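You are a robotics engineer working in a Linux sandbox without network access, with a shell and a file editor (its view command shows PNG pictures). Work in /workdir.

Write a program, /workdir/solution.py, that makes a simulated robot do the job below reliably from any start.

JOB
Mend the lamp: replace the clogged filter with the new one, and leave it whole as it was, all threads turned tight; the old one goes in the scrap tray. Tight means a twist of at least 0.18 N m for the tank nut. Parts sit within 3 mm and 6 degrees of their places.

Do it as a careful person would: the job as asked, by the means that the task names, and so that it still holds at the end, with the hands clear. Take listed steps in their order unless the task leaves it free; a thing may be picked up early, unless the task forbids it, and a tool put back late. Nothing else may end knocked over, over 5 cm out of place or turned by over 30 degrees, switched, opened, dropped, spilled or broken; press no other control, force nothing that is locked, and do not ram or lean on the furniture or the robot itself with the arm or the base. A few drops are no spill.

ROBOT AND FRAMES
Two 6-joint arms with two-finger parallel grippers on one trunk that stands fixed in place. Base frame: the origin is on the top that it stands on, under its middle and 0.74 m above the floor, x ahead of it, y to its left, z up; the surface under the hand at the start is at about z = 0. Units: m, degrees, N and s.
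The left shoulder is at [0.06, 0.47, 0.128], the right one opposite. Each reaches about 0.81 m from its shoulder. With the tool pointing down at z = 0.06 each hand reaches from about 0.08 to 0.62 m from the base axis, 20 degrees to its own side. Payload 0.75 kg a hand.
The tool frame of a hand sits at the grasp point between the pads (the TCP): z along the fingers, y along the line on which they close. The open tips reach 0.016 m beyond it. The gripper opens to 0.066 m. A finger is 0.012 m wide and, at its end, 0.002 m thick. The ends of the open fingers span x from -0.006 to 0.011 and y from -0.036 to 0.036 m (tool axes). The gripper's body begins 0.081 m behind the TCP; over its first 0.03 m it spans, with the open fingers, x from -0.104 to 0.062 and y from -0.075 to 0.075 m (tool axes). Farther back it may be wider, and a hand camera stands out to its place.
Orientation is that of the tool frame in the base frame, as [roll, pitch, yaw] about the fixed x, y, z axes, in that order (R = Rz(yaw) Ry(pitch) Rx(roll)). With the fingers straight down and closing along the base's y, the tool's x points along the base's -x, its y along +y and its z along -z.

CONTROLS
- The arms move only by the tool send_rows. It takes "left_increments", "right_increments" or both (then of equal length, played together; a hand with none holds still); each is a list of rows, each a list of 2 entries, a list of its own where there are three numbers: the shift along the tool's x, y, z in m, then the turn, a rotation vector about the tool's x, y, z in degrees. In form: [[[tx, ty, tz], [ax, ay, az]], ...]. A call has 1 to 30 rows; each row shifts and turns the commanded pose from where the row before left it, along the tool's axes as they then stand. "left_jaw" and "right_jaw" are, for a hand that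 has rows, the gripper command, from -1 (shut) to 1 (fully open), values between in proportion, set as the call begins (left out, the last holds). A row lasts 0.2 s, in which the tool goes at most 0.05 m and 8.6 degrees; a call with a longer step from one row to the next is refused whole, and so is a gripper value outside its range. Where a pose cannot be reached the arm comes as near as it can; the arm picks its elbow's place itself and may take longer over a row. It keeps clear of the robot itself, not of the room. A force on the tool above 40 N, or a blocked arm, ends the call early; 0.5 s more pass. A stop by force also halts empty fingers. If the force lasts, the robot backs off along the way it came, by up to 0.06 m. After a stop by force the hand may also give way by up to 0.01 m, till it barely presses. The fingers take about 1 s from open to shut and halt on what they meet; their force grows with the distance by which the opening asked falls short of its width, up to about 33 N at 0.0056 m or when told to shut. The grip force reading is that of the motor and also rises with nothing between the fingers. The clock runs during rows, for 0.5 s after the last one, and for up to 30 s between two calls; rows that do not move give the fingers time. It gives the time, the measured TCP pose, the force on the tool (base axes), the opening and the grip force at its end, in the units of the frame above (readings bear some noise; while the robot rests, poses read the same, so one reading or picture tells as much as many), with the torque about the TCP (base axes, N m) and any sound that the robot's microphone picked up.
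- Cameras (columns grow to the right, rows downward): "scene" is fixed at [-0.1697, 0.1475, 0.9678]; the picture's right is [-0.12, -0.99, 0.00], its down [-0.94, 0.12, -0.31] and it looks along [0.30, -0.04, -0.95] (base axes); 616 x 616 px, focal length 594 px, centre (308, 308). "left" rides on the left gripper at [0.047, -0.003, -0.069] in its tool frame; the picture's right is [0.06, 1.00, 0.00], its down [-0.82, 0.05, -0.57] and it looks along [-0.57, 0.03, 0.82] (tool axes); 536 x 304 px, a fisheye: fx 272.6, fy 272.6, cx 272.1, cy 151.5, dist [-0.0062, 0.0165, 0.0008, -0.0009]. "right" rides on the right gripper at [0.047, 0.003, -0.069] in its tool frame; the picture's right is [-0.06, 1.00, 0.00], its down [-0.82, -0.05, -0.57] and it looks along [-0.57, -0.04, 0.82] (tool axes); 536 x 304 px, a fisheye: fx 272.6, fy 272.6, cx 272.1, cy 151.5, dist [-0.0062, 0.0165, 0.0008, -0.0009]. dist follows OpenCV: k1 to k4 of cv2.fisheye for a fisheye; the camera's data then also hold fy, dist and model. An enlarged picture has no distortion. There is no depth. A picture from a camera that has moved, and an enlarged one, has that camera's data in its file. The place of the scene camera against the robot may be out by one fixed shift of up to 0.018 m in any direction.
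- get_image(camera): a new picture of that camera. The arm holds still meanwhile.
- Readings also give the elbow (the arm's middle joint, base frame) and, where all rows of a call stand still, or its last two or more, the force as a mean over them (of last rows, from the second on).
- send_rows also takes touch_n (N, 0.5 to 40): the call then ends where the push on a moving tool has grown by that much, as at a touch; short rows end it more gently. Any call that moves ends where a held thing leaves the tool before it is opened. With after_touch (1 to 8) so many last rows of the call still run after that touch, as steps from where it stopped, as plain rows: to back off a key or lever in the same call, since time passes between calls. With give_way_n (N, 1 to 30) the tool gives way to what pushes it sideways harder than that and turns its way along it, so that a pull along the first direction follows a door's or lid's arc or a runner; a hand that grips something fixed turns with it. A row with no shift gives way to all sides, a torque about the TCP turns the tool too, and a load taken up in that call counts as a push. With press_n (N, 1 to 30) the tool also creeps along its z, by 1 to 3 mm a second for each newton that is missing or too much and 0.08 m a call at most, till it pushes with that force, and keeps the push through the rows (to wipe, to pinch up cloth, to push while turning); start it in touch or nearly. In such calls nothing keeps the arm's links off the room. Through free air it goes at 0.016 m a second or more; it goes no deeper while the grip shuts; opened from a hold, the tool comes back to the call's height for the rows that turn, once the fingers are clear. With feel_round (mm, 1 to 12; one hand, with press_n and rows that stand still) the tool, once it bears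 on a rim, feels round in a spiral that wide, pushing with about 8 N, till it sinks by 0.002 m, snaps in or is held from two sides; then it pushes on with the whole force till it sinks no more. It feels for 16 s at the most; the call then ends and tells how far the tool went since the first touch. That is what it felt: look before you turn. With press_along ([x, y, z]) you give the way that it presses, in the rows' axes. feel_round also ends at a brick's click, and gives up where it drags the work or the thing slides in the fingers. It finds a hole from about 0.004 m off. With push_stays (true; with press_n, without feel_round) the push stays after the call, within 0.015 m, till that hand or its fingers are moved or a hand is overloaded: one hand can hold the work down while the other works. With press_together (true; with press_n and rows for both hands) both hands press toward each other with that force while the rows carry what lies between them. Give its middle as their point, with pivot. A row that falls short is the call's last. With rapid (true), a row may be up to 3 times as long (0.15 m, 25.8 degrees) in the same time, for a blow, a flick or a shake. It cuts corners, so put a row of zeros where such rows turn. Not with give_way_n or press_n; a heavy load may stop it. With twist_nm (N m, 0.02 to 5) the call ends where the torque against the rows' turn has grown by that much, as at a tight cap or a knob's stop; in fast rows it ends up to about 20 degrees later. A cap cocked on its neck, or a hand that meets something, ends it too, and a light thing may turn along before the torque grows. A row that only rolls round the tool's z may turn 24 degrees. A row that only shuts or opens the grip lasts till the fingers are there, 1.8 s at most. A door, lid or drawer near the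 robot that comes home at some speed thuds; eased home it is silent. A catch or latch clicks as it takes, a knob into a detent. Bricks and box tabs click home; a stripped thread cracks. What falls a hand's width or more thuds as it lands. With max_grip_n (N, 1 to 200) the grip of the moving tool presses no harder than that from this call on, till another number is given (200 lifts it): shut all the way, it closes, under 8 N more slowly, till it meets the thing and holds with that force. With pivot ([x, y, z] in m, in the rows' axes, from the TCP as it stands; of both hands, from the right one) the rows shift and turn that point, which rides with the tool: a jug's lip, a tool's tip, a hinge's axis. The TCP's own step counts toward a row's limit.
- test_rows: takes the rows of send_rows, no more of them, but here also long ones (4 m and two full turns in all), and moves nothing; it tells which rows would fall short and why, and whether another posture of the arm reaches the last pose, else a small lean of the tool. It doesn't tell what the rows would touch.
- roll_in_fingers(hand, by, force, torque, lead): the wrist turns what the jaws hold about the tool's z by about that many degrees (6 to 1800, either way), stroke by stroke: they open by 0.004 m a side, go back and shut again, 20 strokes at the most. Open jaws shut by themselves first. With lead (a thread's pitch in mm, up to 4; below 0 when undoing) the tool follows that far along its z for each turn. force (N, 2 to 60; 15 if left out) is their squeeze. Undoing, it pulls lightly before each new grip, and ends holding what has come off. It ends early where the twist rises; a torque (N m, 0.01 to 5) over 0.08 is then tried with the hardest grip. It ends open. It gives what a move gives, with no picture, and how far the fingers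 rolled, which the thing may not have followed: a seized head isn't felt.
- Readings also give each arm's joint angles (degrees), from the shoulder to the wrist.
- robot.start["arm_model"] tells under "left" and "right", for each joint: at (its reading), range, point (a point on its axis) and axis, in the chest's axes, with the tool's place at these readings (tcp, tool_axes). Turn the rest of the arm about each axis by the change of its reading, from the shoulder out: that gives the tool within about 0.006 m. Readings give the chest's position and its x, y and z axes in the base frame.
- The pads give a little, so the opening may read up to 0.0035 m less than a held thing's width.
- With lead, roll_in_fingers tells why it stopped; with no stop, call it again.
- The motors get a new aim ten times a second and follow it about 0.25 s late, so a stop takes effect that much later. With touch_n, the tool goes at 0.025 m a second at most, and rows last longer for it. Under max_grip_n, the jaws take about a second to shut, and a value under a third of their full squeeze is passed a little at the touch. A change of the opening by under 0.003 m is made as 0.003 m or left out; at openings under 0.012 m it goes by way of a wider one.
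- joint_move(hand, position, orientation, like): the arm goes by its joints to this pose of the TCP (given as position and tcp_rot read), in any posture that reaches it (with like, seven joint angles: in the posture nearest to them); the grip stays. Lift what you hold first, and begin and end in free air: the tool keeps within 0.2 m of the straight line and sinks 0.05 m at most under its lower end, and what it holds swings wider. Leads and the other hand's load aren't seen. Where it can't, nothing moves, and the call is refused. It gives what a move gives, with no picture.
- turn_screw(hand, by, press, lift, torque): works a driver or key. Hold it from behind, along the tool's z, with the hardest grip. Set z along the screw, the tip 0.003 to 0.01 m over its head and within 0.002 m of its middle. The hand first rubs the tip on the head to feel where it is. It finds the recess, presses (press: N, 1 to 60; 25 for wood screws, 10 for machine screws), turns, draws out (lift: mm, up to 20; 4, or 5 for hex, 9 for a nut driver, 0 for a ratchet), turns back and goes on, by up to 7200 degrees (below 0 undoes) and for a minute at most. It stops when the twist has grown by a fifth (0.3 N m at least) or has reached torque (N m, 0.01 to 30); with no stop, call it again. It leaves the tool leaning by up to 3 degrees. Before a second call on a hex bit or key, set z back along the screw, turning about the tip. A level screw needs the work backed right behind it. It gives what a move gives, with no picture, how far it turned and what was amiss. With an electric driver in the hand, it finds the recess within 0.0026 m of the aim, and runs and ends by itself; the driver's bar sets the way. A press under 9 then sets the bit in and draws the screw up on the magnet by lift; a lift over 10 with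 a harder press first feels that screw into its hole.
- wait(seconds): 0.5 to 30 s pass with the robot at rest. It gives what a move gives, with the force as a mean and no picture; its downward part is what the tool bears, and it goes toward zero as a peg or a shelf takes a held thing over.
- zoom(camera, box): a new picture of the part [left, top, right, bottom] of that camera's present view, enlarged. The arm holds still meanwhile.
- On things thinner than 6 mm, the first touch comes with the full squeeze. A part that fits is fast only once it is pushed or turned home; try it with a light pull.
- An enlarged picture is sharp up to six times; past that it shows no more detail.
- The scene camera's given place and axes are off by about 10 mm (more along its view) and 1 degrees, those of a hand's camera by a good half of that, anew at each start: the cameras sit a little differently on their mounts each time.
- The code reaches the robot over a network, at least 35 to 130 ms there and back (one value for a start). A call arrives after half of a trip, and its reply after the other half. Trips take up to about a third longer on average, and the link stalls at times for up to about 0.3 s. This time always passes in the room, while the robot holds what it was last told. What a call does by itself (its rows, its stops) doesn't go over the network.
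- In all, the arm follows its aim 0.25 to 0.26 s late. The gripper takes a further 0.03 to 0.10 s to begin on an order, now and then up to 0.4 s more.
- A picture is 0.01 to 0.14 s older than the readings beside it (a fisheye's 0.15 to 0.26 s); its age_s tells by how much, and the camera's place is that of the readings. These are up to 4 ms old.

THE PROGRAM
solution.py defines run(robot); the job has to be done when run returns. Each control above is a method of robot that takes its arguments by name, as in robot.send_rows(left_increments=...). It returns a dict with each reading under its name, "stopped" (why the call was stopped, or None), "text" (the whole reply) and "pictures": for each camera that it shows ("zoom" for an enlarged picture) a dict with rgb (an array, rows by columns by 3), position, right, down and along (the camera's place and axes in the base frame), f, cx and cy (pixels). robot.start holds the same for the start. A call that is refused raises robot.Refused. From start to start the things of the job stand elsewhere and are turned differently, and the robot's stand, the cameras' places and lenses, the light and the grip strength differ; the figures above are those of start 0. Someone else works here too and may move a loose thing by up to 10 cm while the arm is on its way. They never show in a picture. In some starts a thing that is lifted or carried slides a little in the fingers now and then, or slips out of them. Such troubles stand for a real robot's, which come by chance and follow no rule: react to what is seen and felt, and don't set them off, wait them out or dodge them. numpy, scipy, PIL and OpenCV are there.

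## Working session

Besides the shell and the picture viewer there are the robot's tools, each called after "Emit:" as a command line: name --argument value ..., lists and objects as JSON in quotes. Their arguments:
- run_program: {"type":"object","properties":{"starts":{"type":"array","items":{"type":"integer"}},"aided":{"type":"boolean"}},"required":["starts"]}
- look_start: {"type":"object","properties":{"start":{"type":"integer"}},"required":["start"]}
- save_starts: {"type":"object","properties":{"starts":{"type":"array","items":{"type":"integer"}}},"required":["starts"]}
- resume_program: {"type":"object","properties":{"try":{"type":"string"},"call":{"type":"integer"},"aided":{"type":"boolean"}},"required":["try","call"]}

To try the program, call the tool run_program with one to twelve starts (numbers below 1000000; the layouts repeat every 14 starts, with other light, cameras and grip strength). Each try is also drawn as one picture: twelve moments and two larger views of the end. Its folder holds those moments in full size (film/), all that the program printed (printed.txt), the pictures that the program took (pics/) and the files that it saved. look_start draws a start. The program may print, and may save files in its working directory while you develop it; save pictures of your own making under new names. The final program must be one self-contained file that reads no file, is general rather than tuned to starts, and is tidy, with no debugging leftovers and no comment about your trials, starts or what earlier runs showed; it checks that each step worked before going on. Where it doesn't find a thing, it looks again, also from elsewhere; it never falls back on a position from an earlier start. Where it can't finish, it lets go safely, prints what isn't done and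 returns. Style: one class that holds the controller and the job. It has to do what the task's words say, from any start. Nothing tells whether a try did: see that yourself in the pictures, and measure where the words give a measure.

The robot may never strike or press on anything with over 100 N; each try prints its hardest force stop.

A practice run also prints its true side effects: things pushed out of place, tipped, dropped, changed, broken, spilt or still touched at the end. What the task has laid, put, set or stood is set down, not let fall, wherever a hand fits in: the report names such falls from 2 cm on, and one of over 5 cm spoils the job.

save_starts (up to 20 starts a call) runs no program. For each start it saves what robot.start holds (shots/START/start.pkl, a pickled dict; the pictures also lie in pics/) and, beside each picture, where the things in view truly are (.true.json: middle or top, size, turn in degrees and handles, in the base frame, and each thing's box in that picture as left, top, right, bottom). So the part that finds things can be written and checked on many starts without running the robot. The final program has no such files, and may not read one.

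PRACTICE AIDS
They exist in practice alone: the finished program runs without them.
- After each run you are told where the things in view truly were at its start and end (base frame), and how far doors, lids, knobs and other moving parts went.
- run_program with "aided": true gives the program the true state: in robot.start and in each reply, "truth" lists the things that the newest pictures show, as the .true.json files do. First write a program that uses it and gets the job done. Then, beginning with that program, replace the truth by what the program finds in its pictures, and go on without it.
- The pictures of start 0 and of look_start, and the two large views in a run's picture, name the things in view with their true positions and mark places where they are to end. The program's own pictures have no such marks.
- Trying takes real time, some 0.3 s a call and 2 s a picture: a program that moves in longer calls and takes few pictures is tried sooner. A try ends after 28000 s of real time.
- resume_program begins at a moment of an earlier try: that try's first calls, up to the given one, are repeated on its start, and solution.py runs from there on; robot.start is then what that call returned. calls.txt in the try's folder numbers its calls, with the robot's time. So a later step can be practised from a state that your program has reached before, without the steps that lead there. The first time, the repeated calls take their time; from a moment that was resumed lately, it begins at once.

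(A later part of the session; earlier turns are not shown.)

View /workdir/m1.png

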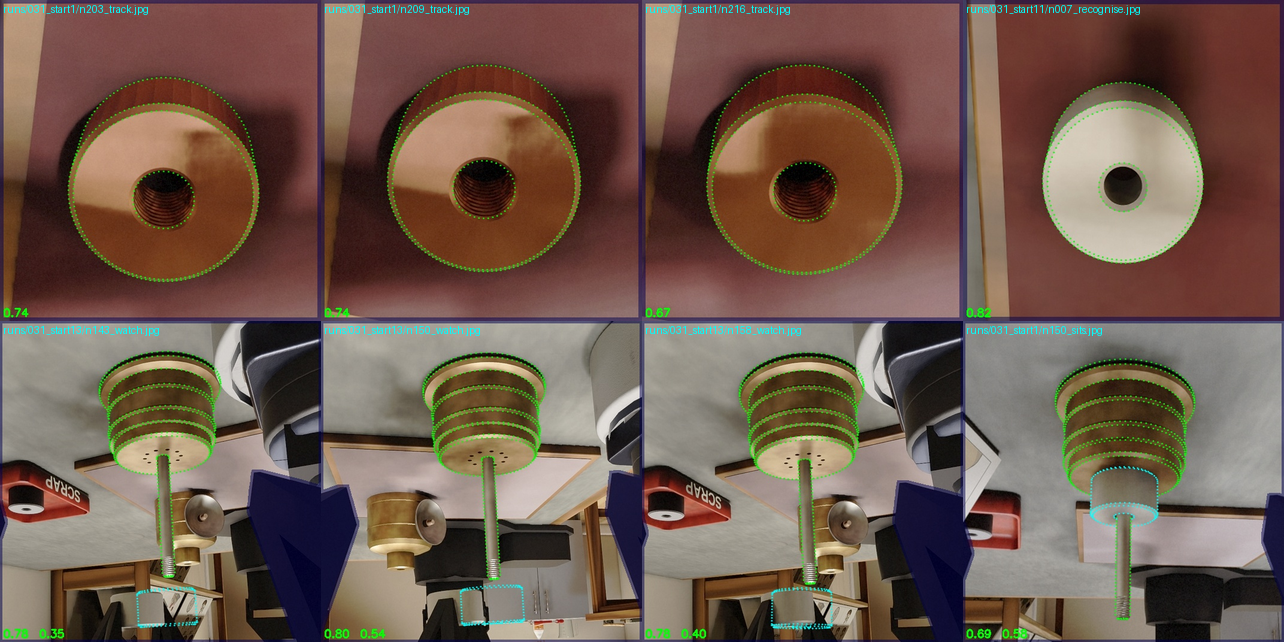

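```bash
cd /workdir && ls && wc -l src/*.py dev.py && cat src/a_head.py src/b_geom.py
```

```text
__pycache__
build.sh
clk.py
dev.py
lib.py
m1.png
m2.png
m_cup.png
m_filt.png
m_nut.png
mend.py
mont.py
mot.py
pics
plot.py
runs
s_survey.py
shapes.py
shots
snap_ank_on.pkl
snap_bare.pkl
snap_cup_on.pkl
snap_free-20.pkl
snap_free-69.pkl
snap_nut-2.pkl
snap_nut-7.pkl
snap_off-20.pkl
snap_scrapped.pkl
snap_ter_on.pkl
solution.py
src
start0
t1.py
t2.py
t3.pkl
t3.py
t4.py
t5.py
t6.py
t7.pkl
t7.py
t8.py
t9.py
vis.py
   91 src/a_head.py
  126 src/b_geom.py
  336 src/c_vis.py
  276 src/d_ctl.py
  150 src/e_job.py
  371 src/f_hold.py
  109 src/g_steps.py
    3 src/z_run.py
   84 dev.py
 1546 total
"""Mend the carbide lamp: take it apart, swap its filter and put it together again.

Every part is a solid of revolution whose outline is fitted to enlarged pictures.  The arms are
soft, so each fine move is steered by what the hand cameras see: the working hand's own camera
gives the part's place between the fingers, and the other hand watches the rod from the side.
"""
from types import SimpleNamespace

import cv2
import numpy as np
from scipy.spatial.transform import Rotation

UP = np.array([0.0, 0.0, 1.0])
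SIDE = {"left": 1, "right": -1}
OTHER = {"left": "right", "right": "left"}
JOINTS = [0, 1, 3, 4, 5, 6]
FULL_OPENING = 0.066
TABLE = (-0.12, 0.48, -0.42, 0.42)  # the stretch that is searched: x from, x to, y from, y to
CELL = 0.002
BOARD_TOP = 0.010
TRAY_SIZE = np.array([0.13, 0.10])
TRAY_FLOOR = 0.004
TRAY_RIM = 0.022
CLEAR = 0.145  # fingertips and what they carry cross the table above this height

# Poses of the left hand for looking round (position, yaw, pitch); the right one mirrors them.
LOOKOUTS = {
    "middle": ((0.12, 0.25, 0.24), 90, 18),
    "board": ((0.05, 0.22, 0.24), 180, -25),
    "ahead": ((0.14, 0.22, 0.24), 180, 15),
    "below": ((0.12, 0.24, 0.24), 180, -5),
    "beside": ((0.12, 0.27, 0.24), 90, -20),
}


def profile(*corners):
    """Rows of radius, height and whether that rim shows as an edge; given in mm."""
    return np.array([(c[0] / 1000, c[1] / 1000, len(c) == 2) for c in corners], float)


POT = profile((41, 0), (41, 2.8), (35, 7), (35, 16, 0), (35.8, 17.4), (35, 18.9), (35, 30, 0),
              (35.8, 31.5), (35, 33), (35, 40), (32.5, 40), (32.5, 46.5), (31, 48), (4, 48),
              (4, 126.8, 0), (2.8, 128))
TANK = profile((36, 0), (36, 8), (35.5, 9), (35.5, 33), (36.1, 34), (35.5, 35), (35.5, 50),
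               (32.9, 55), (15, 60), (15, 77), (14, 78), (4.5, 78))
NUT = profile((13.2, 0), (14, 0.8), (14, 13.2), (13.2, 14), (4.5, 14))
CUP = profile((22.5, 0), (22.5, 15), (21.5, 16.6), (4.5, 16.6))
FILTER = profile((17.8, 0), (19, 1.1), (19, 20.9), (17.8, 22), (5.7, 22))
ROD_TOP = POT[-1, 1]
REFLECTOR = profile((8.6, 0, 0), (19.3, 5.25, 0), (25.1, 10.5))
REFLECTOR_AT = (0.036, 0.0311)  # out from the tank's axis, and above its base


def part(shape, colour, seat, spread, width, tips, force, entry):
    """seat: height of its base on the lamp; spread: radius of the room it takes; width and force:
    of the grip; tips and entry: how far above its base the fingertips end and its bore begins."""
    return SimpleNamespace(shape=shape, height=shape[-1, 1], colour=colour, seat=seat, spread=spread,
                           width=width, tips=tips, force=force, entry=entry)


PARTS = {
    "nut": part(NUT, "copper", 0.118, 0.014, 0.028, 0.004, 200, 0.0),
    "tank": part(TANK, "brass", 0.040, 0.052, 0.030, 0.064, 200, 0.033),
    "cup": part(CUP, "steel", 0.056, 0.023, 0.045, 0.004, 12, 0.014),
    "old filter": part(FILTER, "dark", 0.048, 0.019, 0.038, 0.007, 5, 0.0),
    "new filter": part(FILTER, "white", 0.048, 0.019, 0.038, 0.007, 5, 0.0),
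}

# The silhouette of a finger in the tool frame, from its inner face outward: the outer edge,
# the end and the inner edge.
FINGER = np.array([(13.2, 12.4, -8.8), (8.05, 1.47, 16.2), (8.05, 0.12, 16.2), (-1.67, 0.0, 16.0),
                   (-14.8, 3.8, -19.0)]) / 1000
TIP = 0.016

# Points on the outside of a hand, in the tool frame: fingers, their links, camera and body.
HULL = np.array([(x, y, z) for xs, half, z in (((-0.006, 0.011), 0.038, TIP), ((-0.018, 0.018), 0.055, -0.03),
                                               ((0.035, 0.07), 0.02, -0.06),
                                               ((-0.104, -0.05, 0, 0.062), 0.075, -0.081))
                 for x in xs for y in np.linspace(-half, half, 5)])
TRUNK_RADIUS = 0.03
FRONT = 0.29  # the hands stay behind this x where they have the choice

STROKE = (120, 240)  # the yaws between which a hand turns the nut
THREAD = 0.008  # the nut comes free this far above its seat
TIGHT = 0.38  # the wrist's torque reading that is aimed at; it includes the joint's own friction


class Setback(RuntimeError):
    """A step went wrong in a way that another attempt may mend."""


# ---------------------------------------------------------------------------------- geometry

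def unit(v):
    return v / (np.linalg.norm(v, axis=-1, keepdims=True) + 1e-15)


def rot(vector):
    return Rotation.from_rotvec(vector).as_matrix()


def rotvec(matrix):
    return Rotation.from_matrix(matrix).as_rotvec()


def swing(a, b):
    """The shortest rotation that takes direction a to direction b."""
    normal = np.cross(a, b)
    return rot(unit(normal) * np.arctan2(np.linalg.norm(normal), a @ b))


def angle(a, b):
    return np.degrees(np.arctan2(np.linalg.norm(np.cross(a, b)), a @ b))


def wrap(degrees):
    return (degrees + 180) % 360 - 180


def pointing_down(yaw, pitch=0.0):
    """Tool axes with the fingers down and x heading to yaw; pitch swings them away from x."""
    x = np.array([np.cos(np.radians(yaw)), np.sin(np.radians(yaw)), 0.0])
    return np.column_stack([x, np.cross(-UP, x), -UP]) @ rot([0, -np.radians(pitch), 0])


def yaw_of(axes):
    """The heading of the tool's x, in degrees from 0 to 360."""
    return np.degrees(np.arctan2(axes[0, 1], -axes[1, 1])) % 360


def solid(shape, base, axis=UP, squash=np.eye(3), score=0.0):
    """A solid of revolution that stands on the point base; squash is its deformation in a grip."""
    return SimpleNamespace(shape=shape, base=np.array(base, float), axis=np.array(axis, float),
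                           squash=squash, score=score)


def moved(body, base, axis=None, score=0.0):
    return solid(body.shape, base, body.axis if axis is None else axis, body.squash, score)


def frame_of(body):
    """The map from the solid's own coordinates to the base axes."""
    return body.squash @ swing(UP, body.axis)


def along(body, height):
    return body.base + body.axis * height


def stack(names):
    """The shape of the pot with these parts seated on its rod."""
    shape = POT[:-2]
    for name in names:
        piece = PARTS[name].shape + [0, PARTS[name].seat, 0]
        below = POT[:10] if name == "tank" else shape[shape[:, 1] <= piece[0, 1] + 1e-9]
        if below[-1, 1] < piece[0, 1] - 1e-9:
            below = np.vstack([below, (below[-1, 0], piece[0, 1], 0)])
        shape = np.vstack([below, piece])
    return shape if "nut" in names else np.vstack([shape, (POT[-2, 0], shape[-1, 1], 0), POT[-2:]])


def arm_chain(model, chest):
    """The six moving joints of an arm, from the robot's own model."""
    return SimpleNamespace(
        rest=np.radians(np.array(model["at"])[JOINTS]),
        points=np.array(model["point"])[JOINTS] + chest,
        axes=unit(np.array(model["axis"], float)[JOINTS]),
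        limits=np.radians(np.array(model["range"])[JOINTS]),
        tcp=np.array(model["tcp"]) + chest,
        tool=Rotation.from_matrix(np.array(model["tool_axes"]).T).as_matrix())


def forward(chain, q):
    """Tool position, tool axes and Jacobian at joint angles q."""
    turn, shift, axes, points = np.eye(3), np.zeros(3), [], []
    for point, axis, step in zip(chain.points, chain.axes, rot(chain.axes * (q - chain.rest)[:, None])):
        axes.append(turn @ axis)
        points.append(turn @ point + shift)
        shift = shift + turn @ (point - step @ point)
        turn = turn @ step
    tcp, axes = turn @ chain.tcp + shift, np.array(axes)
    return tcp, turn @ chain.tool, np.vstack([np.cross(axes, tcp - np.array(points)).T, axes.T])


def inverse(chain, position, axes, q):
    """Joint angles near q that give this tool pose, or None where there are none."""
    for _ in range(40):
        at, turn, jacobian = forward(chain, q)
        error = np.r_[position - at, rotvec(axes @ turn.T)]
        if np.abs(error).max() < 1e-6:
            return q
        step = np.linalg.solve(jacobian.T @ jacobian + 1e-6 * np.eye(6), jacobian.T @ error)
        q = q + step * min(1, 0.3 / np.abs(step).max())
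    return None


def joint_lag(chain, q, direction):
    """How far each joint rests from its command after moving in the given direction."""
    tcp, axes, _ = forward(chain, q)
    extra = np.linalg.norm((tcp - 0.2 * axes[:, 2] - chain.points[1])[:2]) - 0.26
    rising = [-0.15, -0.25 + 1.75 * extra, -0.15, -0.15, -0.15, -0.2]
    falling = [0.15, 1.6 + 4.5 * extra, 0.4, 0.15, 0.25, 0.2]
    return np.radians(np.where(direction > 0, rising, falling))


def rows_between(start, goal):
    """Rows for send_rows that lead from one pose to another."""
    (p0, axes), (p1, end) = start, goal
    turn = rotvec(axes.T @ end)
    count = int(max(np.linalg.norm(p1 - p0) / 0.045, np.degrees(np.linalg.norm(turn)) / 8)) + 1
    rows = []
    for _ in range(count):
        rows.append([(axes.T @ (p1 - p0) / count).tolist(), np.degrees(turn / count).tolist()])
        axes = axes @ rot(turn / count)
    return rows
```

```bash
cd /workdir && cat src/c_vis.py
```

```text
# ------------------------------------------------------------------------------------ vision

def make_view(picture):
    """A picture with its camera; the square root of the levels evens out the grain."""
    rgb = np.asarray(picture["rgb"])
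    axes = np.array([picture["right"], picture["down"], picture["along"]], float)
    return SimpleNamespace(
        rgb=rgb, image=np.sqrt(rgb.astype(np.float32) + 6), eye=np.array(picture["position"], float),
        axes=Rotation.from_matrix(axes).as_matrix(), focal=picture["f"],
        centre=np.array([picture["cx"], picture["cy"]]) - 0.5,
        dist=picture["dist"] if picture.get("model") == "fisheye" else None,
        free=np.ones(rgb.shape[:2], np.uint8), responses={})


def project(view, points):
    local = (points - view.eye) @ view.axes.T
    if view.dist is None:
        return view.centre + view.focal * local[..., :2] / np.maximum(local[..., 2:], 1e-4)
    radius = np.hypot(local[..., 0], local[..., 1]) + 1e-12
    theta = np.arctan2(radius, local[..., 2])
    bent = theta * np.polyval(np.r_[view.dist[::-1], 1], np.minimum(theta, 1.5) ** 2)
    return view.centre + view.focal * (bent / radius)[..., None] * local[..., :2]


def sample(image, pixels):
    """The image's values at pixels of any array shape; zero outside."""
    flat = np.clip(pixels.reshape(-1, 2), -99, 9999).astype(np.float32)
    grid = np.concatenate([flat, np.zeros((-len(flat) % 1024, 2), np.float32)]).reshape(-1, 1024, 2)
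    values = cv2.remap(image, grid, None, cv2.INTER_LINEAR)
    return values.reshape(grid.size // 2, -1)[:len(flat)].reshape(pixels.shape[:-1] + (-1,))


def in_sight(view, points):
    return sample(view.free, project(view, points))[..., 0] > 0


def normals(view, points, tangents):
    """Pixels of points on curves, and the curves' normals in the picture."""
    pixels = project(view, points)
    ahead = unit(project(view, points + 1e-4 * tangents) - pixels)
    return pixels, np.c_[-ahead[:, 1], ahead[:, 0]]


def hides(body, eye, points):
    """Which of the points the body hides from the eye."""
    frame = np.linalg.inv(frame_of(body)).T
    steps = np.r_[0.0006, 0.001, np.arange(0.0015, 0.012, 0.001), np.arange(0.012, 0.16, 0.003)]
    ray = (points[:, None] + unit(eye - points)[:, None] * steps[:, None] - body.base) @ frame
    heights = body.shape[:, 1] + np.arange(len(body.shape)) * 1e-8
    wall = np.interp(ray[..., 2], heights, body.shape[:, 0], 0, 0)
    return (np.hypot(ray[..., 0], ray[..., 1]) < wall - 2e-5).any(1)


def outline(body, eye, spacing, others=()):
    """Points and tangents of the body's rims and silhouette as seen from the eye."""
    frame = frame_of(body)
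    local = np.linalg.solve(frame, eye - body.base)
    points, tangents = [], []
    for radius, height, shows in body.shape:
        if shows:
            count = int(np.clip(2 * np.pi * radius / spacing, 12, 160))
            phi = (np.arange(count) + 0.5) * 2 * np.pi / count
            points.append(np.c_[radius * np.cos(phi), radius * np.sin(phi), np.full(count, height)])
            tangents.append(np.c_[-np.sin(phi), np.cos(phi), np.zeros(count)])
    distance, bearing = np.hypot(local[0], local[1]) + 1e-9, np.arctan2(local[1], local[0])
    for (r0, z0, _), (r1, z1, _) in zip(body.shape, body.shape[1:]):
        cosine = (r0 + (r1 - r0) / max(z1 - z0, 1e-9) * (local[2] - z0)) / distance
        if z1 - z0 < 0.002 or abs(cosine) >= 1:
            continue
        seen = (z1 - z0) * np.sqrt(1 - cosine ** 2) * distance / np.linalg.norm(local - z0 * UP)
        count = int(max(2, 1.5 * seen / spacing))
        for phi in (bearing + np.arccos(cosine), bearing - np.arccos(cosine)):
            out = np.array([np.cos(phi), np.sin(phi), 0])
            low, high = r0 * out + z0 * UP, r1 * out + z1 * UP
            points.append(low + ((np.arange(count) + 0.5) / count)[:, None] * (high - low))
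            tangents.append(np.tile(unit(high - low), (count, 1)))
    points, tangents = np.vstack(points) @ frame.T + body.base, np.vstack(tangents) @ frame.T
    for cover in (body, *others):
        keep = ~hides(cover, eye, points)
        points, tangents = points[keep], tangents[keep]
    return points, tangents


def peak(values, index):
    """The offset from index of a parabola's top through each row's neighbouring values."""
    rows = np.arange(len(values))
    left, top, right = (values[rows, index + k] for k in (-1, 0, 1))
    return np.clip(0.5 * (left - right) / np.minimum(left - 2 * top + right, -1e-9), -0.5, 0.5)


def find_edges(view, pixels, across, reach):
    """The distance from each pixel to the best edge within reach, and how clear that edge is."""
    steps = np.arange(-reach - 4, reach + 5)
    sideways = np.c_[across[:, 1], -across[:, 0]][:, None, None] * np.arange(-2, 3)[:, None]
    scan = np.clip(pixels[:, None, None] + across[:, None, None] * steps[:, None, None] + sideways,
                   0, np.array(view.free.shape[::-1]) - 1)
    level = sample(view.image, scan).mean(2)
    slope = np.linalg.norm(2 * (level[:, 3:-1] - level[:, 1:-3]) + level[:, 4:] - level[:, :-4], axis=2) / 8
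    inner, steps = slope[:, 1:-1], steps[3:-3]
    crest = (inner >= slope[:, :-2]) & (inner >= slope[:, 2:])
    best = np.argmax(crest * np.sqrt(inner) * np.exp(-0.5 * (steps / (0.6 * reach)) ** 2), 1)
    strength = inner[np.arange(len(best)), best] / max(np.percentile(slope, 30), 1e-3)
    return steps[best] + peak(slope, best + 1), np.clip((strength - 2.5) / 3, 0, 1)


def fit(view, guess, spread, others=(), reaches=(14, 9, 6, 4, 3, 2, 2)):
    """Move the solid onto the picture's edges.  spread: how far the guess may be off sideways,
    in height (m) and in tilt (degrees).  The score is the share of the outline that was met."""
    prior = 1 / np.array([spread[0], spread[0], spread[1], *np.radians([spread[2]] * 2)]) ** 2
    body = guess
    for reach in reaches:
        spacing = 6 * np.linalg.norm(view.eye - along(body, body.shape[:, 1].mean())) / view.focal
        points, tangents = outline(body, view.eye, spacing, others)
        keep = in_sight(view, points) if len(points) else []
        if np.sum(keep) < 25:
            return moved(guess, guess.base)
        points, tilts = points[keep], swing(UP, body.axis)[:, :2]
        pixels, across = normals(view, points, tangents[keep])
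        offset, clarity = find_edges(view, pixels, across, reach)
        shifts = np.stack([((project(view, points + 1e-5 * e) - pixels) * across).sum(1) / 1e-5
                           for e in np.eye(3)], 1)
        jacobian = np.c_[shifts, np.cross(points - body.base, shifts) @ tilts]
        pull = prior * np.r_[guess.base - body.base, np.cross(body.axis, guess.axis) @ tilts]
        step = np.zeros(5)
        for scale in (reach, reach / 2, reach / 3, reach / 3):
            weight = clarity / (1 + ((offset - jacobian @ step) / scale) ** 2) ** 2 / 4
            information = jacobian.T @ (jacobian * weight[:, None]) + np.diag(prior)
            step = np.linalg.solve(information, jacobian.T @ (weight * offset) + pull)
        score = np.mean(clarity * np.exp(-0.5 * (offset - jacobian @ step) ** 2))
        body = moved(body, body.base + step[:3], rot(tilts @ step[3:]) @ body.axis, float(score))
    return body


def edge_directions(view, blur):
    """Each pixel's edge direction as a doubled angle, of length near one on a clear edge."""
    if blur not in view.responses:
        smooth = cv2.GaussianBlur(view.image, (0, 0), blur)
        gx, gy = cv2.Sobel(smooth, -1, 1, 0) / 8, cv2.Sobel(smooth, -1, 0, 1) / 8
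        xx, yy, xy = (gx * gx).sum(2), (gy * gy).sum(2), (gx * gy).sum(2)
        weight = view.free / (xx + yy + (0.35 / blur) ** 2)
        view.responses[blur] = np.dstack([(xx - yy) * weight, 2 * xy * weight]).astype(np.float32)
    return view.responses[blur]


def match(view, points, tangents, shifts, blur):
    """How well curves agree with the picture's edges under each of the shifts."""
    if not len(points):
        return np.zeros(len(shifts))
    pick = np.linspace(0, len(points) - 1, min(120, len(points))).astype(int)
    _, n = normals(view, points[pick], tangents[pick])
    doubled = np.c_[n[:, 0] ** 2 - n[:, 1] ** 2, 2 * n[:, 0] * n[:, 1]]
    seen = sample(edge_directions(view, blur), project(view, points[pick] + shifts[:, None]))
    return (seen * doubled).sum(2).mean(1)


def locate(view, guess, spread, others=()):
    """Search around the guess, then fit from the best few places."""
    middle = along(guess, guess.shape[:, 1].mean())
    pixel = np.linalg.norm(middle - view.eye) / view.focal
    span = 2 * spread[0]
    step = max(span / 16, 2 * pixel)
    grid = np.arange(-np.ceil(span / step), np.ceil(span / step) + 1) * step
    depths = np.arange(-2, 3) * spread[1] * 0.8 if spread[1] > 0.003 else [0]
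    shifts = np.array([(x, y, z) for z in depths for x in grid for y in grid])
    shifts = shifts @ swing(UP, unit(view.eye - middle)).T
    agreement = match(view, *outline(guess, view.eye, 0.002, others), shifts,
                      round(max(1.0, 0.5 * step / pixel), 1))
    fits = []
    for _ in range(3):
        shift = shifts[np.argmax(agreement)]
        fits.append(fit(view, moved(guess, guess.base + shift), spread, others))
        agreement[np.linalg.norm(shifts - shift, axis=1) < 2.5 * step] = -1
    return max(fits, key=lambda body: body.score)


def finger_corners(opening, side):
    return (FINGER + [0, opening / 2, 0]) * [1, side, 1]


def finger_edges(opening):
    """Points and tangents on the silhouettes of both fingers, in the tool frame."""
    points, tangents = [], []
    for side in (1, -1):
        corners = finger_corners(opening, side)
        for start, end, count in zip(corners, corners[1:], (14, 2, 6, 14)):
            points.append(np.linspace(start, end, count + 2)[1:-1])
            tangents.append(np.tile(unit(end - start) * side, (count, 1)))
    return np.vstack(points), np.vstack(tangents)


def mask_fingers(view, opening, position, axes):
    """Mark what the camera's own fingers cover, and the picture's border, as not free."""
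    for side in (1, -1):
        c = finger_corners(opening, side)
        ring = [c[1] + 2.6 * (c[0] - c[1]), c[1], c[2], c[3], c[3] + 2.4 * (c[4] - c[3]),
                np.array([-0.02, side * (opening / 2 + 0.09), -0.068])]
        edge = np.vstack([np.linspace(a, b, 12) for a, b in zip(ring, ring[1:] + ring[:1])])
        pixels = np.clip(project(view, position + edge @ axes.T), -20000, 20000)
        cv2.fillPoly(view.free, [np.round(pixels).astype(np.int32)], 0)
    margin = 2 * int(2 + view.focal / 300) + 1
    view.free = cv2.erode(view.free, np.ones((margin, margin), np.uint8), borderValue=0)


def fit_mount(views, openings):
    """Correct the views' common camera pose, given in the tool frame, so that the fingers'
    silhouettes meet their model.  Returns the share of the silhouettes that was met."""
    models = [finger_edges(opening) for opening in openings]
    shades = [np.minimum(view.image.mean(2), 8) for view in views]
    grid = np.arange(-0.022, 0.0221, 0.001)
    shifts = np.array([(x, y, z) for x in grid for y in grid for z in grid[1::3]])
    agreement = 0
    for view, shade, (points, tangents) in zip(views, shades, models):
        smooth = cv2.GaussianBlur(shade, (0, 0), 3)
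        slope = np.dstack([cv2.Sobel(smooth, -1, 1, 0), cv2.Sobel(smooth, -1, 0, 1)])
        seen = sample(slope, project(view, points[::2] - shifts[:, None]))
        agreement = agreement + (seen * normals(view, points[::2], tangents[::2])[1]).sum((1, 2))
    eye, axes = views[0].eye + shifts[np.argmax(agreement)], views[0].axes
    prior, turned = 1 / np.r_[[0.01] * 3, np.radians([0.5] * 3)] ** 2, np.zeros(3)
    for reach in (12, 8, 5, 3, 3):
        rows, offsets, clear = [], [], []
        for view, shade, (points, tangents) in zip(views, shades, models):
            view.eye, view.axes = eye, axes
            pixels, across = normals(view, points, tangents)
            steps = np.arange(-reach - 2, reach + 3)
            level = sample(shade, pixels[:, None] + across[:, None] * steps[:, None])[..., 0]
            rise = level[:, 2:] - level[:, :-2]
            best = np.argmax(rise[:, 1:-1], 1) + 1
            inside = level.min(1) > 0
            moves = np.stack([((project(view, points - 1e-5 * e) - pixels) * across).sum(1) / 1e-5
                              for e in np.eye(3)], 1)
            rows.append(np.c_[moves, np.cross(points - eye, moves)][inside])
            offsets.append((steps[best + 1] + peak(rise, best))[inside])
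            clear.append((rise[:, 1:-1].max(1) > 0.8)[inside])
        jacobian, offset, clear = np.vstack(rows), np.concatenate(offsets), np.concatenate(clear)
        step = np.zeros(6)
        for scale in (reach, reach / 2, reach / 4):
            weight = clear / (1 + ((offset - jacobian @ step) / scale) ** 2) ** 2
            step = np.linalg.solve(jacobian.T @ (jacobian * weight[:, None]) + np.diag(prior),
                                   jacobian.T @ (weight * offset) - prior * np.r_[0, 0, 0, turned])
        eye, axes, turned = eye + step[:3], axes @ rot(step[3:]).T, turned + step[3:]
    for view in views:
        view.eye, view.axes = eye, axes
    return np.mean(clear & (np.abs(offset - jacobian @ step) < 1.5))


def coloured(rgb, colour):
    """Which pixels may belong to a thing of this colour."""
    r, g, b = np.moveaxis(rgb.astype(np.float32) + 4, -1, 0)
    low, high = np.minimum(np.minimum(r, g), b), np.maximum(np.maximum(r, g), b)
    return {"brass": (r > 1.35 * b) & (g > 1.18 * b),
            "copper": (r > 1.25 * g) & (g > 1.12 * b),
            "white": (low > 140) & (high < 1.35 * low),
            "steel": (low > 25) & (r < 1.38 * g),
            "dark": (high < 110) & (high < 1.7 * low),
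            "red": (r > 1.42 * g) & (r - g > 1.7 * (g - b))}[colour]


def skin(body, eye):
    """Points spread over the surface of the body that faces the eye."""
    lengths = np.linalg.norm(np.diff(body.shape[:, :2], axis=0), axis=1)
    area = np.r_[0, np.cumsum(lengths * (body.shape[1:, 0] + body.shape[:-1, 0]))]
    share, phi = np.linspace(0.02, 0.98, 120) * area[-1], np.arange(120) * 2.4
    radius, height = (np.interp(share, area, body.shape[:, k]) for k in (0, 1))
    points = np.c_[radius * np.cos(phi), radius * np.sin(phi), height] @ frame_of(body).T + body.base
    return points[~hides(body, eye, points)]


def colour_share(view, body, colour):
    points = skin(body, view.eye)
    points = points[in_sight(view, points)]
    return coloured(sample(view.rgb, project(view, points)), colour).mean() if len(points) else 0.0


def sweep(view, shape, colour, count):
    """The places on the table where the picture looks most like this solid standing upright."""
    grid = np.arange(-10, 10) * 0.003
    shifts = np.array([(x, y, 0) for x in grid for y in grid])
    tint = (coloured(view.rgb, colour) * view.free).astype(np.float32)
    places, agreement = np.zeros((0, 3)), np.zeros(0)
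    for x in np.arange(TABLE[0] + 0.03, TABLE[1], 0.06):
        for y in np.arange(TABLE[2] + 0.03, TABLE[3], 0.06):
            body = solid(shape, (x, y, BOARD_TOP / 2))
            near = np.linalg.norm(body.base - view.eye) < view.focal * 0.0021
            if near and in_sight(view, along(body, shape[:, 1].mean()) + shifts[::7]).any():
                share = sample(tint, project(view, skin(body, view.eye)[::2] + shifts[:, None])).mean((1, 2))
                edges = match(view, *outline(body, view.eye, 0.004), shifts, 1.0)
                places, agreement = np.vstack([places, body.base + shifts]), np.r_[agreement, edges * share]
    found = []
    while len(places) and len(found) < count and agreement.max() > 0.1:
        best = np.argmax(agreement)
        found.append(solid(shape, places[best], score=agreement[best]))
        keep = np.linalg.norm(places - places[best], axis=1) > 1.2 * shape[:, 0].max()
        places, agreement = places[keep], agreement[keep]
    return found


def reflector(tank, heading):
    out = swing(UP, tank.axis) @ rot(UP * np.radians(heading))[:, 0]
    return solid(REFLECTOR, along(tank, REFLECTOR_AT[1]) + out * REFLECTOR_AT[0], out)


def heading_in(view, tank):
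    """Which way the tank's reflector faces (degrees), and how well it is seen."""
    headings, scores = np.arange(0, 360, 2), []
    for heading in headings:
        points, tangents = outline(reflector(tank, heading), view.eye, 0.002, [tank])
        keep = in_sight(view, points) if len(points) else np.zeros(0, bool)
        scores.append(match(view, points[keep], tangents[keep], np.zeros((1, 3)), 1.5)[0] * keep.sum() / 80)
    return float(headings[np.argmax(scores)]), max(scores)


def table_grid(height):
    x, y = np.meshgrid(np.arange(TABLE[0], TABLE[1], CELL), np.arange(TABLE[2], TABLE[3], CELL), indexing="ij")
    return np.dstack([x, y, np.full(x.shape, height)])


def patches(view, colour, height):
    """The connected patches of a colour on the table's grid, the largest first."""
    pixels = project(view, table_grid(height))
    tint = coloured(cv2.GaussianBlur(view.rgb, (0, 0), 1), colour) * view.free
    cells = cv2.morphologyEx(sample(tint, pixels)[..., 0], cv2.MORPH_OPEN, np.ones((3, 3), np.uint8))
    count, labels, stats, _ = cv2.connectedComponentsWithStats(cells, connectivity=4)
    return [labels == k for k in sorted(range(1, count), key=lambda k: -stats[k, 4]) if stats[k, 4] > 300]


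def tray_in(view, floor):
    """The middle of the scrap tray and the heading of its long side, or None."""
    for patch in patches(view, "red", floor + TRAY_RIM):
        points = table_grid(0)[patch][:, :2].astype(np.float32)
        corners = cv2.boxPoints(cv2.minAreaRect(points))
        short, long = sorted(np.diff(corners[:3], axis=0), key=np.linalg.norm)
        sides = np.array([np.linalg.norm(long), np.linalg.norm(short)])
        if np.all(np.abs(sides / TRAY_SIZE - 1.03) < 0.2) and len(points) * CELL ** 2 > 0.55 * sides.prod():
            return SimpleNamespace(middle=np.r_[corners.mean(0), floor + TRAY_FLOOR], long=np.r_[unit(long), 0])
    return None
```

```bash
cd /workdir && cat src/d_ctl.py
```

```text
# ----------------------------------------------------------------------------------- the job

class LampMender:
    """The controller of both arms and the job that they do."""

    def __init__(self, robot):
        self.robot = robot
        self.state = dict(robot.start)
        chest = np.array(self.state["chest position"])
        self.chain = {hand: arm_chain(self.state["arm_model"][hand], chest) for hand in SIDE}
        self.lean = {hand: np.zeros(3) for hand in SIDE}
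        self.command = {hand: self.joints(hand) for hand in SIDE}
        self.settled = True
        self.lens, self.mount = {}, {}
        for hand in SIDE:
            view = self.lens[hand] = make_view(self.state["pictures"][hand])
            position, axes = self.pose(hand)
            self.mount[hand] = (view.eye - position) @ axes, view.axes @ axes
        self.on_rod = ["old filter", "cup", "tank", "nut"]
        self.heights = {name: piece.seat for name, piece in PARTS.items()}
        self.lamp = None
        self.loose = {}
        self.dropped = {}
        self.spots = {}
        self.tray = None
        self.heading = self.tank_yaw = None
        self.rest = self.misfit = self.doubt = None
        self.held = {hand: None for hand in SIDE}
        self.floor = {hand: 0.0 for hand in SIDE}

    # ---- readings and motion

    def call(self, control, **arguments):
        reply = getattr(self.robot, control)(**arguments)
        self.state.update(reply)
        for hand, load in self.held.items():
            if load and self.opening(hand) < load.width - 0.006:
                self.dropped[load.name], self.held[hand] = (hand, self.in_hand(hand)), None
                raise Setback(f"the {load.name} slipped out of the fingers")
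        return reply

    def read_pose(self, hand):
        angles = self.state[f"{hand}_tcp_rot"]
        return (np.array(self.state[f"{hand}_position"]),
                Rotation.from_euler("xyz", angles, degrees=True).as_matrix())

    def arm_plane(self, hand, position):
        """The turn about the vertical from straight ahead to where the arm points."""
        out = position - self.chain[hand].points[0]
        return rot(UP * np.arctan2(out[1], out[0]))

    def levelling(self, hand, position):
        """The turn from the tool's axes as they are read to its true ones."""
        return rot(self.arm_plane(hand, position) @ self.lean[hand])

    def pose(self, hand):
        position, axes = self.read_pose(hand)
        return position, self.levelling(hand, position) @ axes

    def opening(self, hand):
        return self.state[f"{hand}_grip_width"]

    def joints(self, hand):
        """The joint angles that agree with the tool pose as it is read."""
        read = np.radians(np.array(self.state[f"{hand}_joint angles"])[JOINTS])
        exact = inverse(self.chain[hand], *self.read_pose(hand), read)
        return read if exact is None else exact

    def send(self, hand, rows, **options):
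        """Play rows; returns why they were stopped, or None."""
        self.settled = False
        for first in range(0, len(rows), 30):
            reply = self.call("send_rows", **{f"{hand}_increments": rows[first:first + 30]}, **options)
            if reply["stopped"]:
                return reply["stopped"]
        return None

    def play(self, hand, commands, **options):
        """Lead the commanded pose through these joint angles."""
        poses = [forward(self.chain[hand], q)[:2] for q in [self.command[hand], *commands]]
        self.command[hand] = commands[-1].copy()
        return self.send(hand, [row for a, b in zip(poses, poses[1:]) for row in rows_between(a, b)], **options)

    def path(self, hand, position, axes, stride=0.025):
        """Joint angles along the straight way to a pose, or None where it is out of reach."""
        chain, (start, start_axes) = self.chain[hand], self.read_pose(hand)
        turn = rotvec(start_axes.T @ self.levelling(hand, position).T @ axes)
        count = int(max(np.linalg.norm(position - start) / stride, np.degrees(np.linalg.norm(turn)) / 7)) + 1
        path = [self.joints(hand)]
        for share in np.arange(1, count + 1) / count:
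            q = inverse(chain, start + (position - start) * share, start_axes @ rot(turn * share), path[-1])
            if q is None or (q < chain.limits[:, 0]).any() or (q > chain.limits[:, 1]).any():
                return None
            path.append(q)
        return path

    def follow(self, hand, path, **options):
        """Move along joint angles, with each command set ahead by the joint's friction."""
        chain, aim, commands = self.chain[hand], self.command[hand].copy(), []
        reached, direction = path[0], np.zeros(6)
        for q in path[1:]:
            moves = np.abs(q - reached) > np.radians([0.04, 0.12, 0.06, 0.03, 0.03, 0.15])
            lag = joint_lag(chain, q, q - reached)
            if len(path) > 2 and moves[1] and abs(reached[1] - lag[1] - aim[1]) > np.radians(0.7):
                commands.append(np.r_[aim[0], reached[1] - lag[1], aim[2:]])
            direction = np.where(moves, np.sign(q - reached), direction)
            aim, reached = np.where(moves, q - lag, aim), np.where(moves, q, reached)
            commands.append(aim)
        stopped = self.play(hand, commands, **options)
        now = self.joints(hand)
        if stopped:
            at = self.read_pose(hand)[0]
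            self.command[hand] = min(commands, key=lambda q: np.linalg.norm(forward(chain, q)[0] - at)).copy()
            return stopped
        held = np.clip(aim, now - joint_lag(chain, now, -np.ones(6)), now - joint_lag(chain, now, np.ones(6)))
        slid = (np.abs(now - path[0]) > np.radians(0.3)) & (direction != 0)
        self.command[hand] = aim + 0.75 * (np.where(slid, now - joint_lag(chain, now, direction), held) - aim)
        return None

    def reaches(self, hand, position, axes):
        """Whether the hand gets to a pose from where it is, with a little to spare."""
        out = unit(position - self.chain[hand].points[1])
        return self.path(hand, position + 0.012 * out, axes, 0.06) is not None

    def clearance(self, position, axes, ignore=None):
        """How far a hand at this pose stays from the trunk, the lamp and the loose parts."""
        points = position + HULL @ axes.T
        things = [(np.zeros(3), TRUNK_RADIUS, 1.0)]
        things += [(self.lamp.base, 0.05, 0.135)] * (ignore != "lamp")
        things += [(body.base, PARTS[name].spread, body.base[2] + PARTS[name].height)
                   for name, body in self.loose.items() if name != ignore]
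        gaps = [np.where(points[:, 2] < top + 0.012, np.linalg.norm((points - base)[:, :2], axis=1) - radius, 1)
                for base, radius, top in things]
        return min(np.min(gaps), np.min(np.where(points[:, 1] < 0.08, FRONT - points[:, 0], 1)))

    def glide(self, hand, position, axes=None, stride=0.025, **options):
        path = self.path(hand, np.array(position, float), self.pose(hand)[1] if axes is None else axes, stride)
        if path is None:
            raise RuntimeError(f"the {hand} hand cannot reach {np.round(position, 2)}")
        return self.follow(hand, path, **options)

    def move(self, hand, position, axes=None, stride=0.025):
        """A straight move that nothing is expected to stop."""
        stopped = self.glide(hand, position, axes, stride)
        if stopped:
            raise Setback(f"the {hand} arm was stopped: {stopped}")

    def miss(self, hand, position, axes):
        """How far the tool is from a pose: sideways and in height (m), and in turn (degrees)."""
        at, turn = self.pose(hand)
        return (np.linalg.norm((position - at)[:2]), abs(position[2] - at[2]),
                np.degrees(np.linalg.norm(rotvec(turn.T @ axes))))

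    def nudge(self, hand, position, axes, play):
        """One correction towards a pose, by the finest joints that can make it well enough.
        The height may stay off by play, since the shoulder's friction makes small steps coarse."""
        (at, turn), q = self.pose(hand), self.joints(hand)
        slack = np.r_[0.0002, 0.0002, play, np.radians([1.1, 1.1, 1.1])]
        error = np.r_[position - at, rotvec(axes @ turn.T)] / slack
        jacobian = forward(self.chain[hand], q)[2] / slack[:, None]
        if np.linalg.norm(position - at) < 0.008:
            for joints in ([3, 4, 5], [2, 3, 4, 5], [0, 2, 3, 4, 5]):
                step = np.zeros(6)
                step[joints] = np.linalg.lstsq(jacobian[:, joints], error, rcond=None)[0]
                if np.abs(error - jacobian @ step).max() < 1 and np.abs(step).max() < 0.1:
                    self.follow(hand, [q, q + step])
                    return
        self.move(hand, position, axes, 0.006)

    def travel(self, hand, position, axes):
        """Go to a pose by way of a height at which hand and load clear the lamp."""
        position, (at, turn) = np.array(position, float), self.pose(hand)
        load = self.held[hand]
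        height = CLEAR + TIP + (PARTS[load.name].tips if load else 0)
        if np.linalg.norm((position - at)[:2]) > 0.03:
            if at[2] < height - 0.004:
                self.move(hand, np.r_[at[:2], height], turn)
            if abs(yaw_of(axes) - yaw_of(turn)) > 150:
                self.move(hand, np.r_[(at + position)[:2] / 2, max(height, at[2])], pointing_down(180), 0.035)
            if position[2] < height - 0.004:
                self.move(hand, np.r_[position[:2], height], axes, 0.035)
        self.move(hand, position, axes, 0.035)

    def roll(self, hand, degrees, step=20, **options):
        """Turn the tool about its own axis."""
        count = int(abs(degrees) / step) + 1
        chain, before = self.chain[hand], self.joints(hand)[5]
        stopped = self.send(hand, [[[0, 0, 0], [0, 0, degrees / count]]] * count, **options)
        now = self.joints(hand)
        self.command[hand][5] = now[5] - joint_lag(chain, now, np.full(6, now[5] - before))[5]
        return stopped

    def bear_down(self, hand, effort):
        """Push the tool down with shoulder and elbow, by some 15 N for an effort of one.
        Returns the commands of these joints that take the push away again."""
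        chain, q, command = self.chain[hand], self.joints(hand), self.command[hand].copy()
        down = -np.sign(forward(chain, q)[2][2, 1:3])
        relaxed = command[1:3].copy()
        command[1:3] = q[1:3] - joint_lag(chain, q, np.r_[0, down, 0, 0, 0])[1:3]
        command[1:3] += effort * np.radians([0.9, 1.3]) * down
        self.play(hand, [command])
        return relaxed

    def bear_down_with(self, hand, newtons):
        """Push the tool down until the force reads this much; returns as bear_down does."""
        relaxed = self.bear_down(hand, 0.4)
        for _ in range(6):
            missing = newtons - self.state[f"{hand}_force"][2]
            if missing < 2:
                break
            down = -np.sign(forward(self.chain[hand], self.joints(hand))[2][2, 1:3])
            command = self.command[hand].copy()
            command[1:3] += min(missing / 22, 0.45) * np.radians([0.9, 1.3]) * down
            self.play(hand, [command])
        return relaxed

    def twist(self, hand):
        """The torque with which the wrist turns clockwise."""
        return -np.array(self.state[f"{hand}_torque"]) @ self.read_pose(hand)[1][:, 2]

    def ease_off(self, hand, relaxed):
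        """End the push and the wrist's twist."""
        command = self.command[hand].copy()
        command[1:3], command[5] = relaxed, self.joints(hand)[5]
        self.play(hand, [command])

    def set_jaw(self, hand, opening, force=200):
        jaw = float(np.clip(2 * opening / FULL_OPENING - 1, -1, 1))
        self.send(hand, [[[0, 0, 0], [0, 0, 0]]], **{f"{hand}_jaw": jaw}, max_grip_n=force)

    # ---- looking

    def snap(self, camera, box=None):
        """A picture, or the enlarged box, taken once the arms are at rest."""
        if not self.settled:
            self.call("wait", seconds=0.5)
            self.settled = True
        if box is None:
            view = make_view(self.call("get_image", camera=camera)["pictures"][camera])
        else:
            view = make_view(self.call("zoom", camera=camera, box=box)["pictures"]["zoom"])
        if camera in SIDE:
            self.put_on_hand(view, camera)
            mask_fingers(view, self.opening(camera), *self.pose(camera))
        return view

    def put_on_hand(self, view, hand):
        (position, axes), (eye, turn) = self.pose(hand), self.mount[hand]
        view.eye, view.axes = position + axes @ eye, turn @ axes.T

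    def look_at(self, hand, bodies, margin):
        """An enlarged picture of these solids and of the margin (m) around them."""
        lens = self.lens[hand]
        self.put_on_hand(lens, hand)
        size = np.array(lens.free.shape[::-1])
        points = np.vstack([outline(body, lens.eye, 0.006)[0] for body in bodies])
        pixels = np.clip(project(lens, points), 0, size)
        spare = lens.focal * margin / np.linalg.norm(points - lens.eye, axis=1).mean()
        half = int(np.clip(np.ptp(pixels, axis=0).max() / 2 + spare, 40, size[1] / 2))
        u, v = np.clip((pixels.min(0) + pixels.max(0)) / 2, half, size - half).astype(int).tolist()
        return self.snap(hand, [u - half, v - half, u + half, v + half])

    def calibrate(self, hand):
        """Find where the hand's camera really sits from the look of its own fingers."""
        views, openings = [], []
        width, height = self.lens[hand].free.shape[::-1]
        for opening in (0.02, 0.045, FULL_OPENING):
            self.set_jaw(hand, opening)
            views.append(self.snap(hand, [width // 2 - 130, 10, width // 2 + 130, 270]))
            views[-1].eye, views[-1].axes = self.mount[hand]
            openings.append(self.opening(hand))
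        met = fit_mount(views, openings)
        if met > 0.7:
            self.mount[hand] = views[0].eye, views[0].axes
        return met
```

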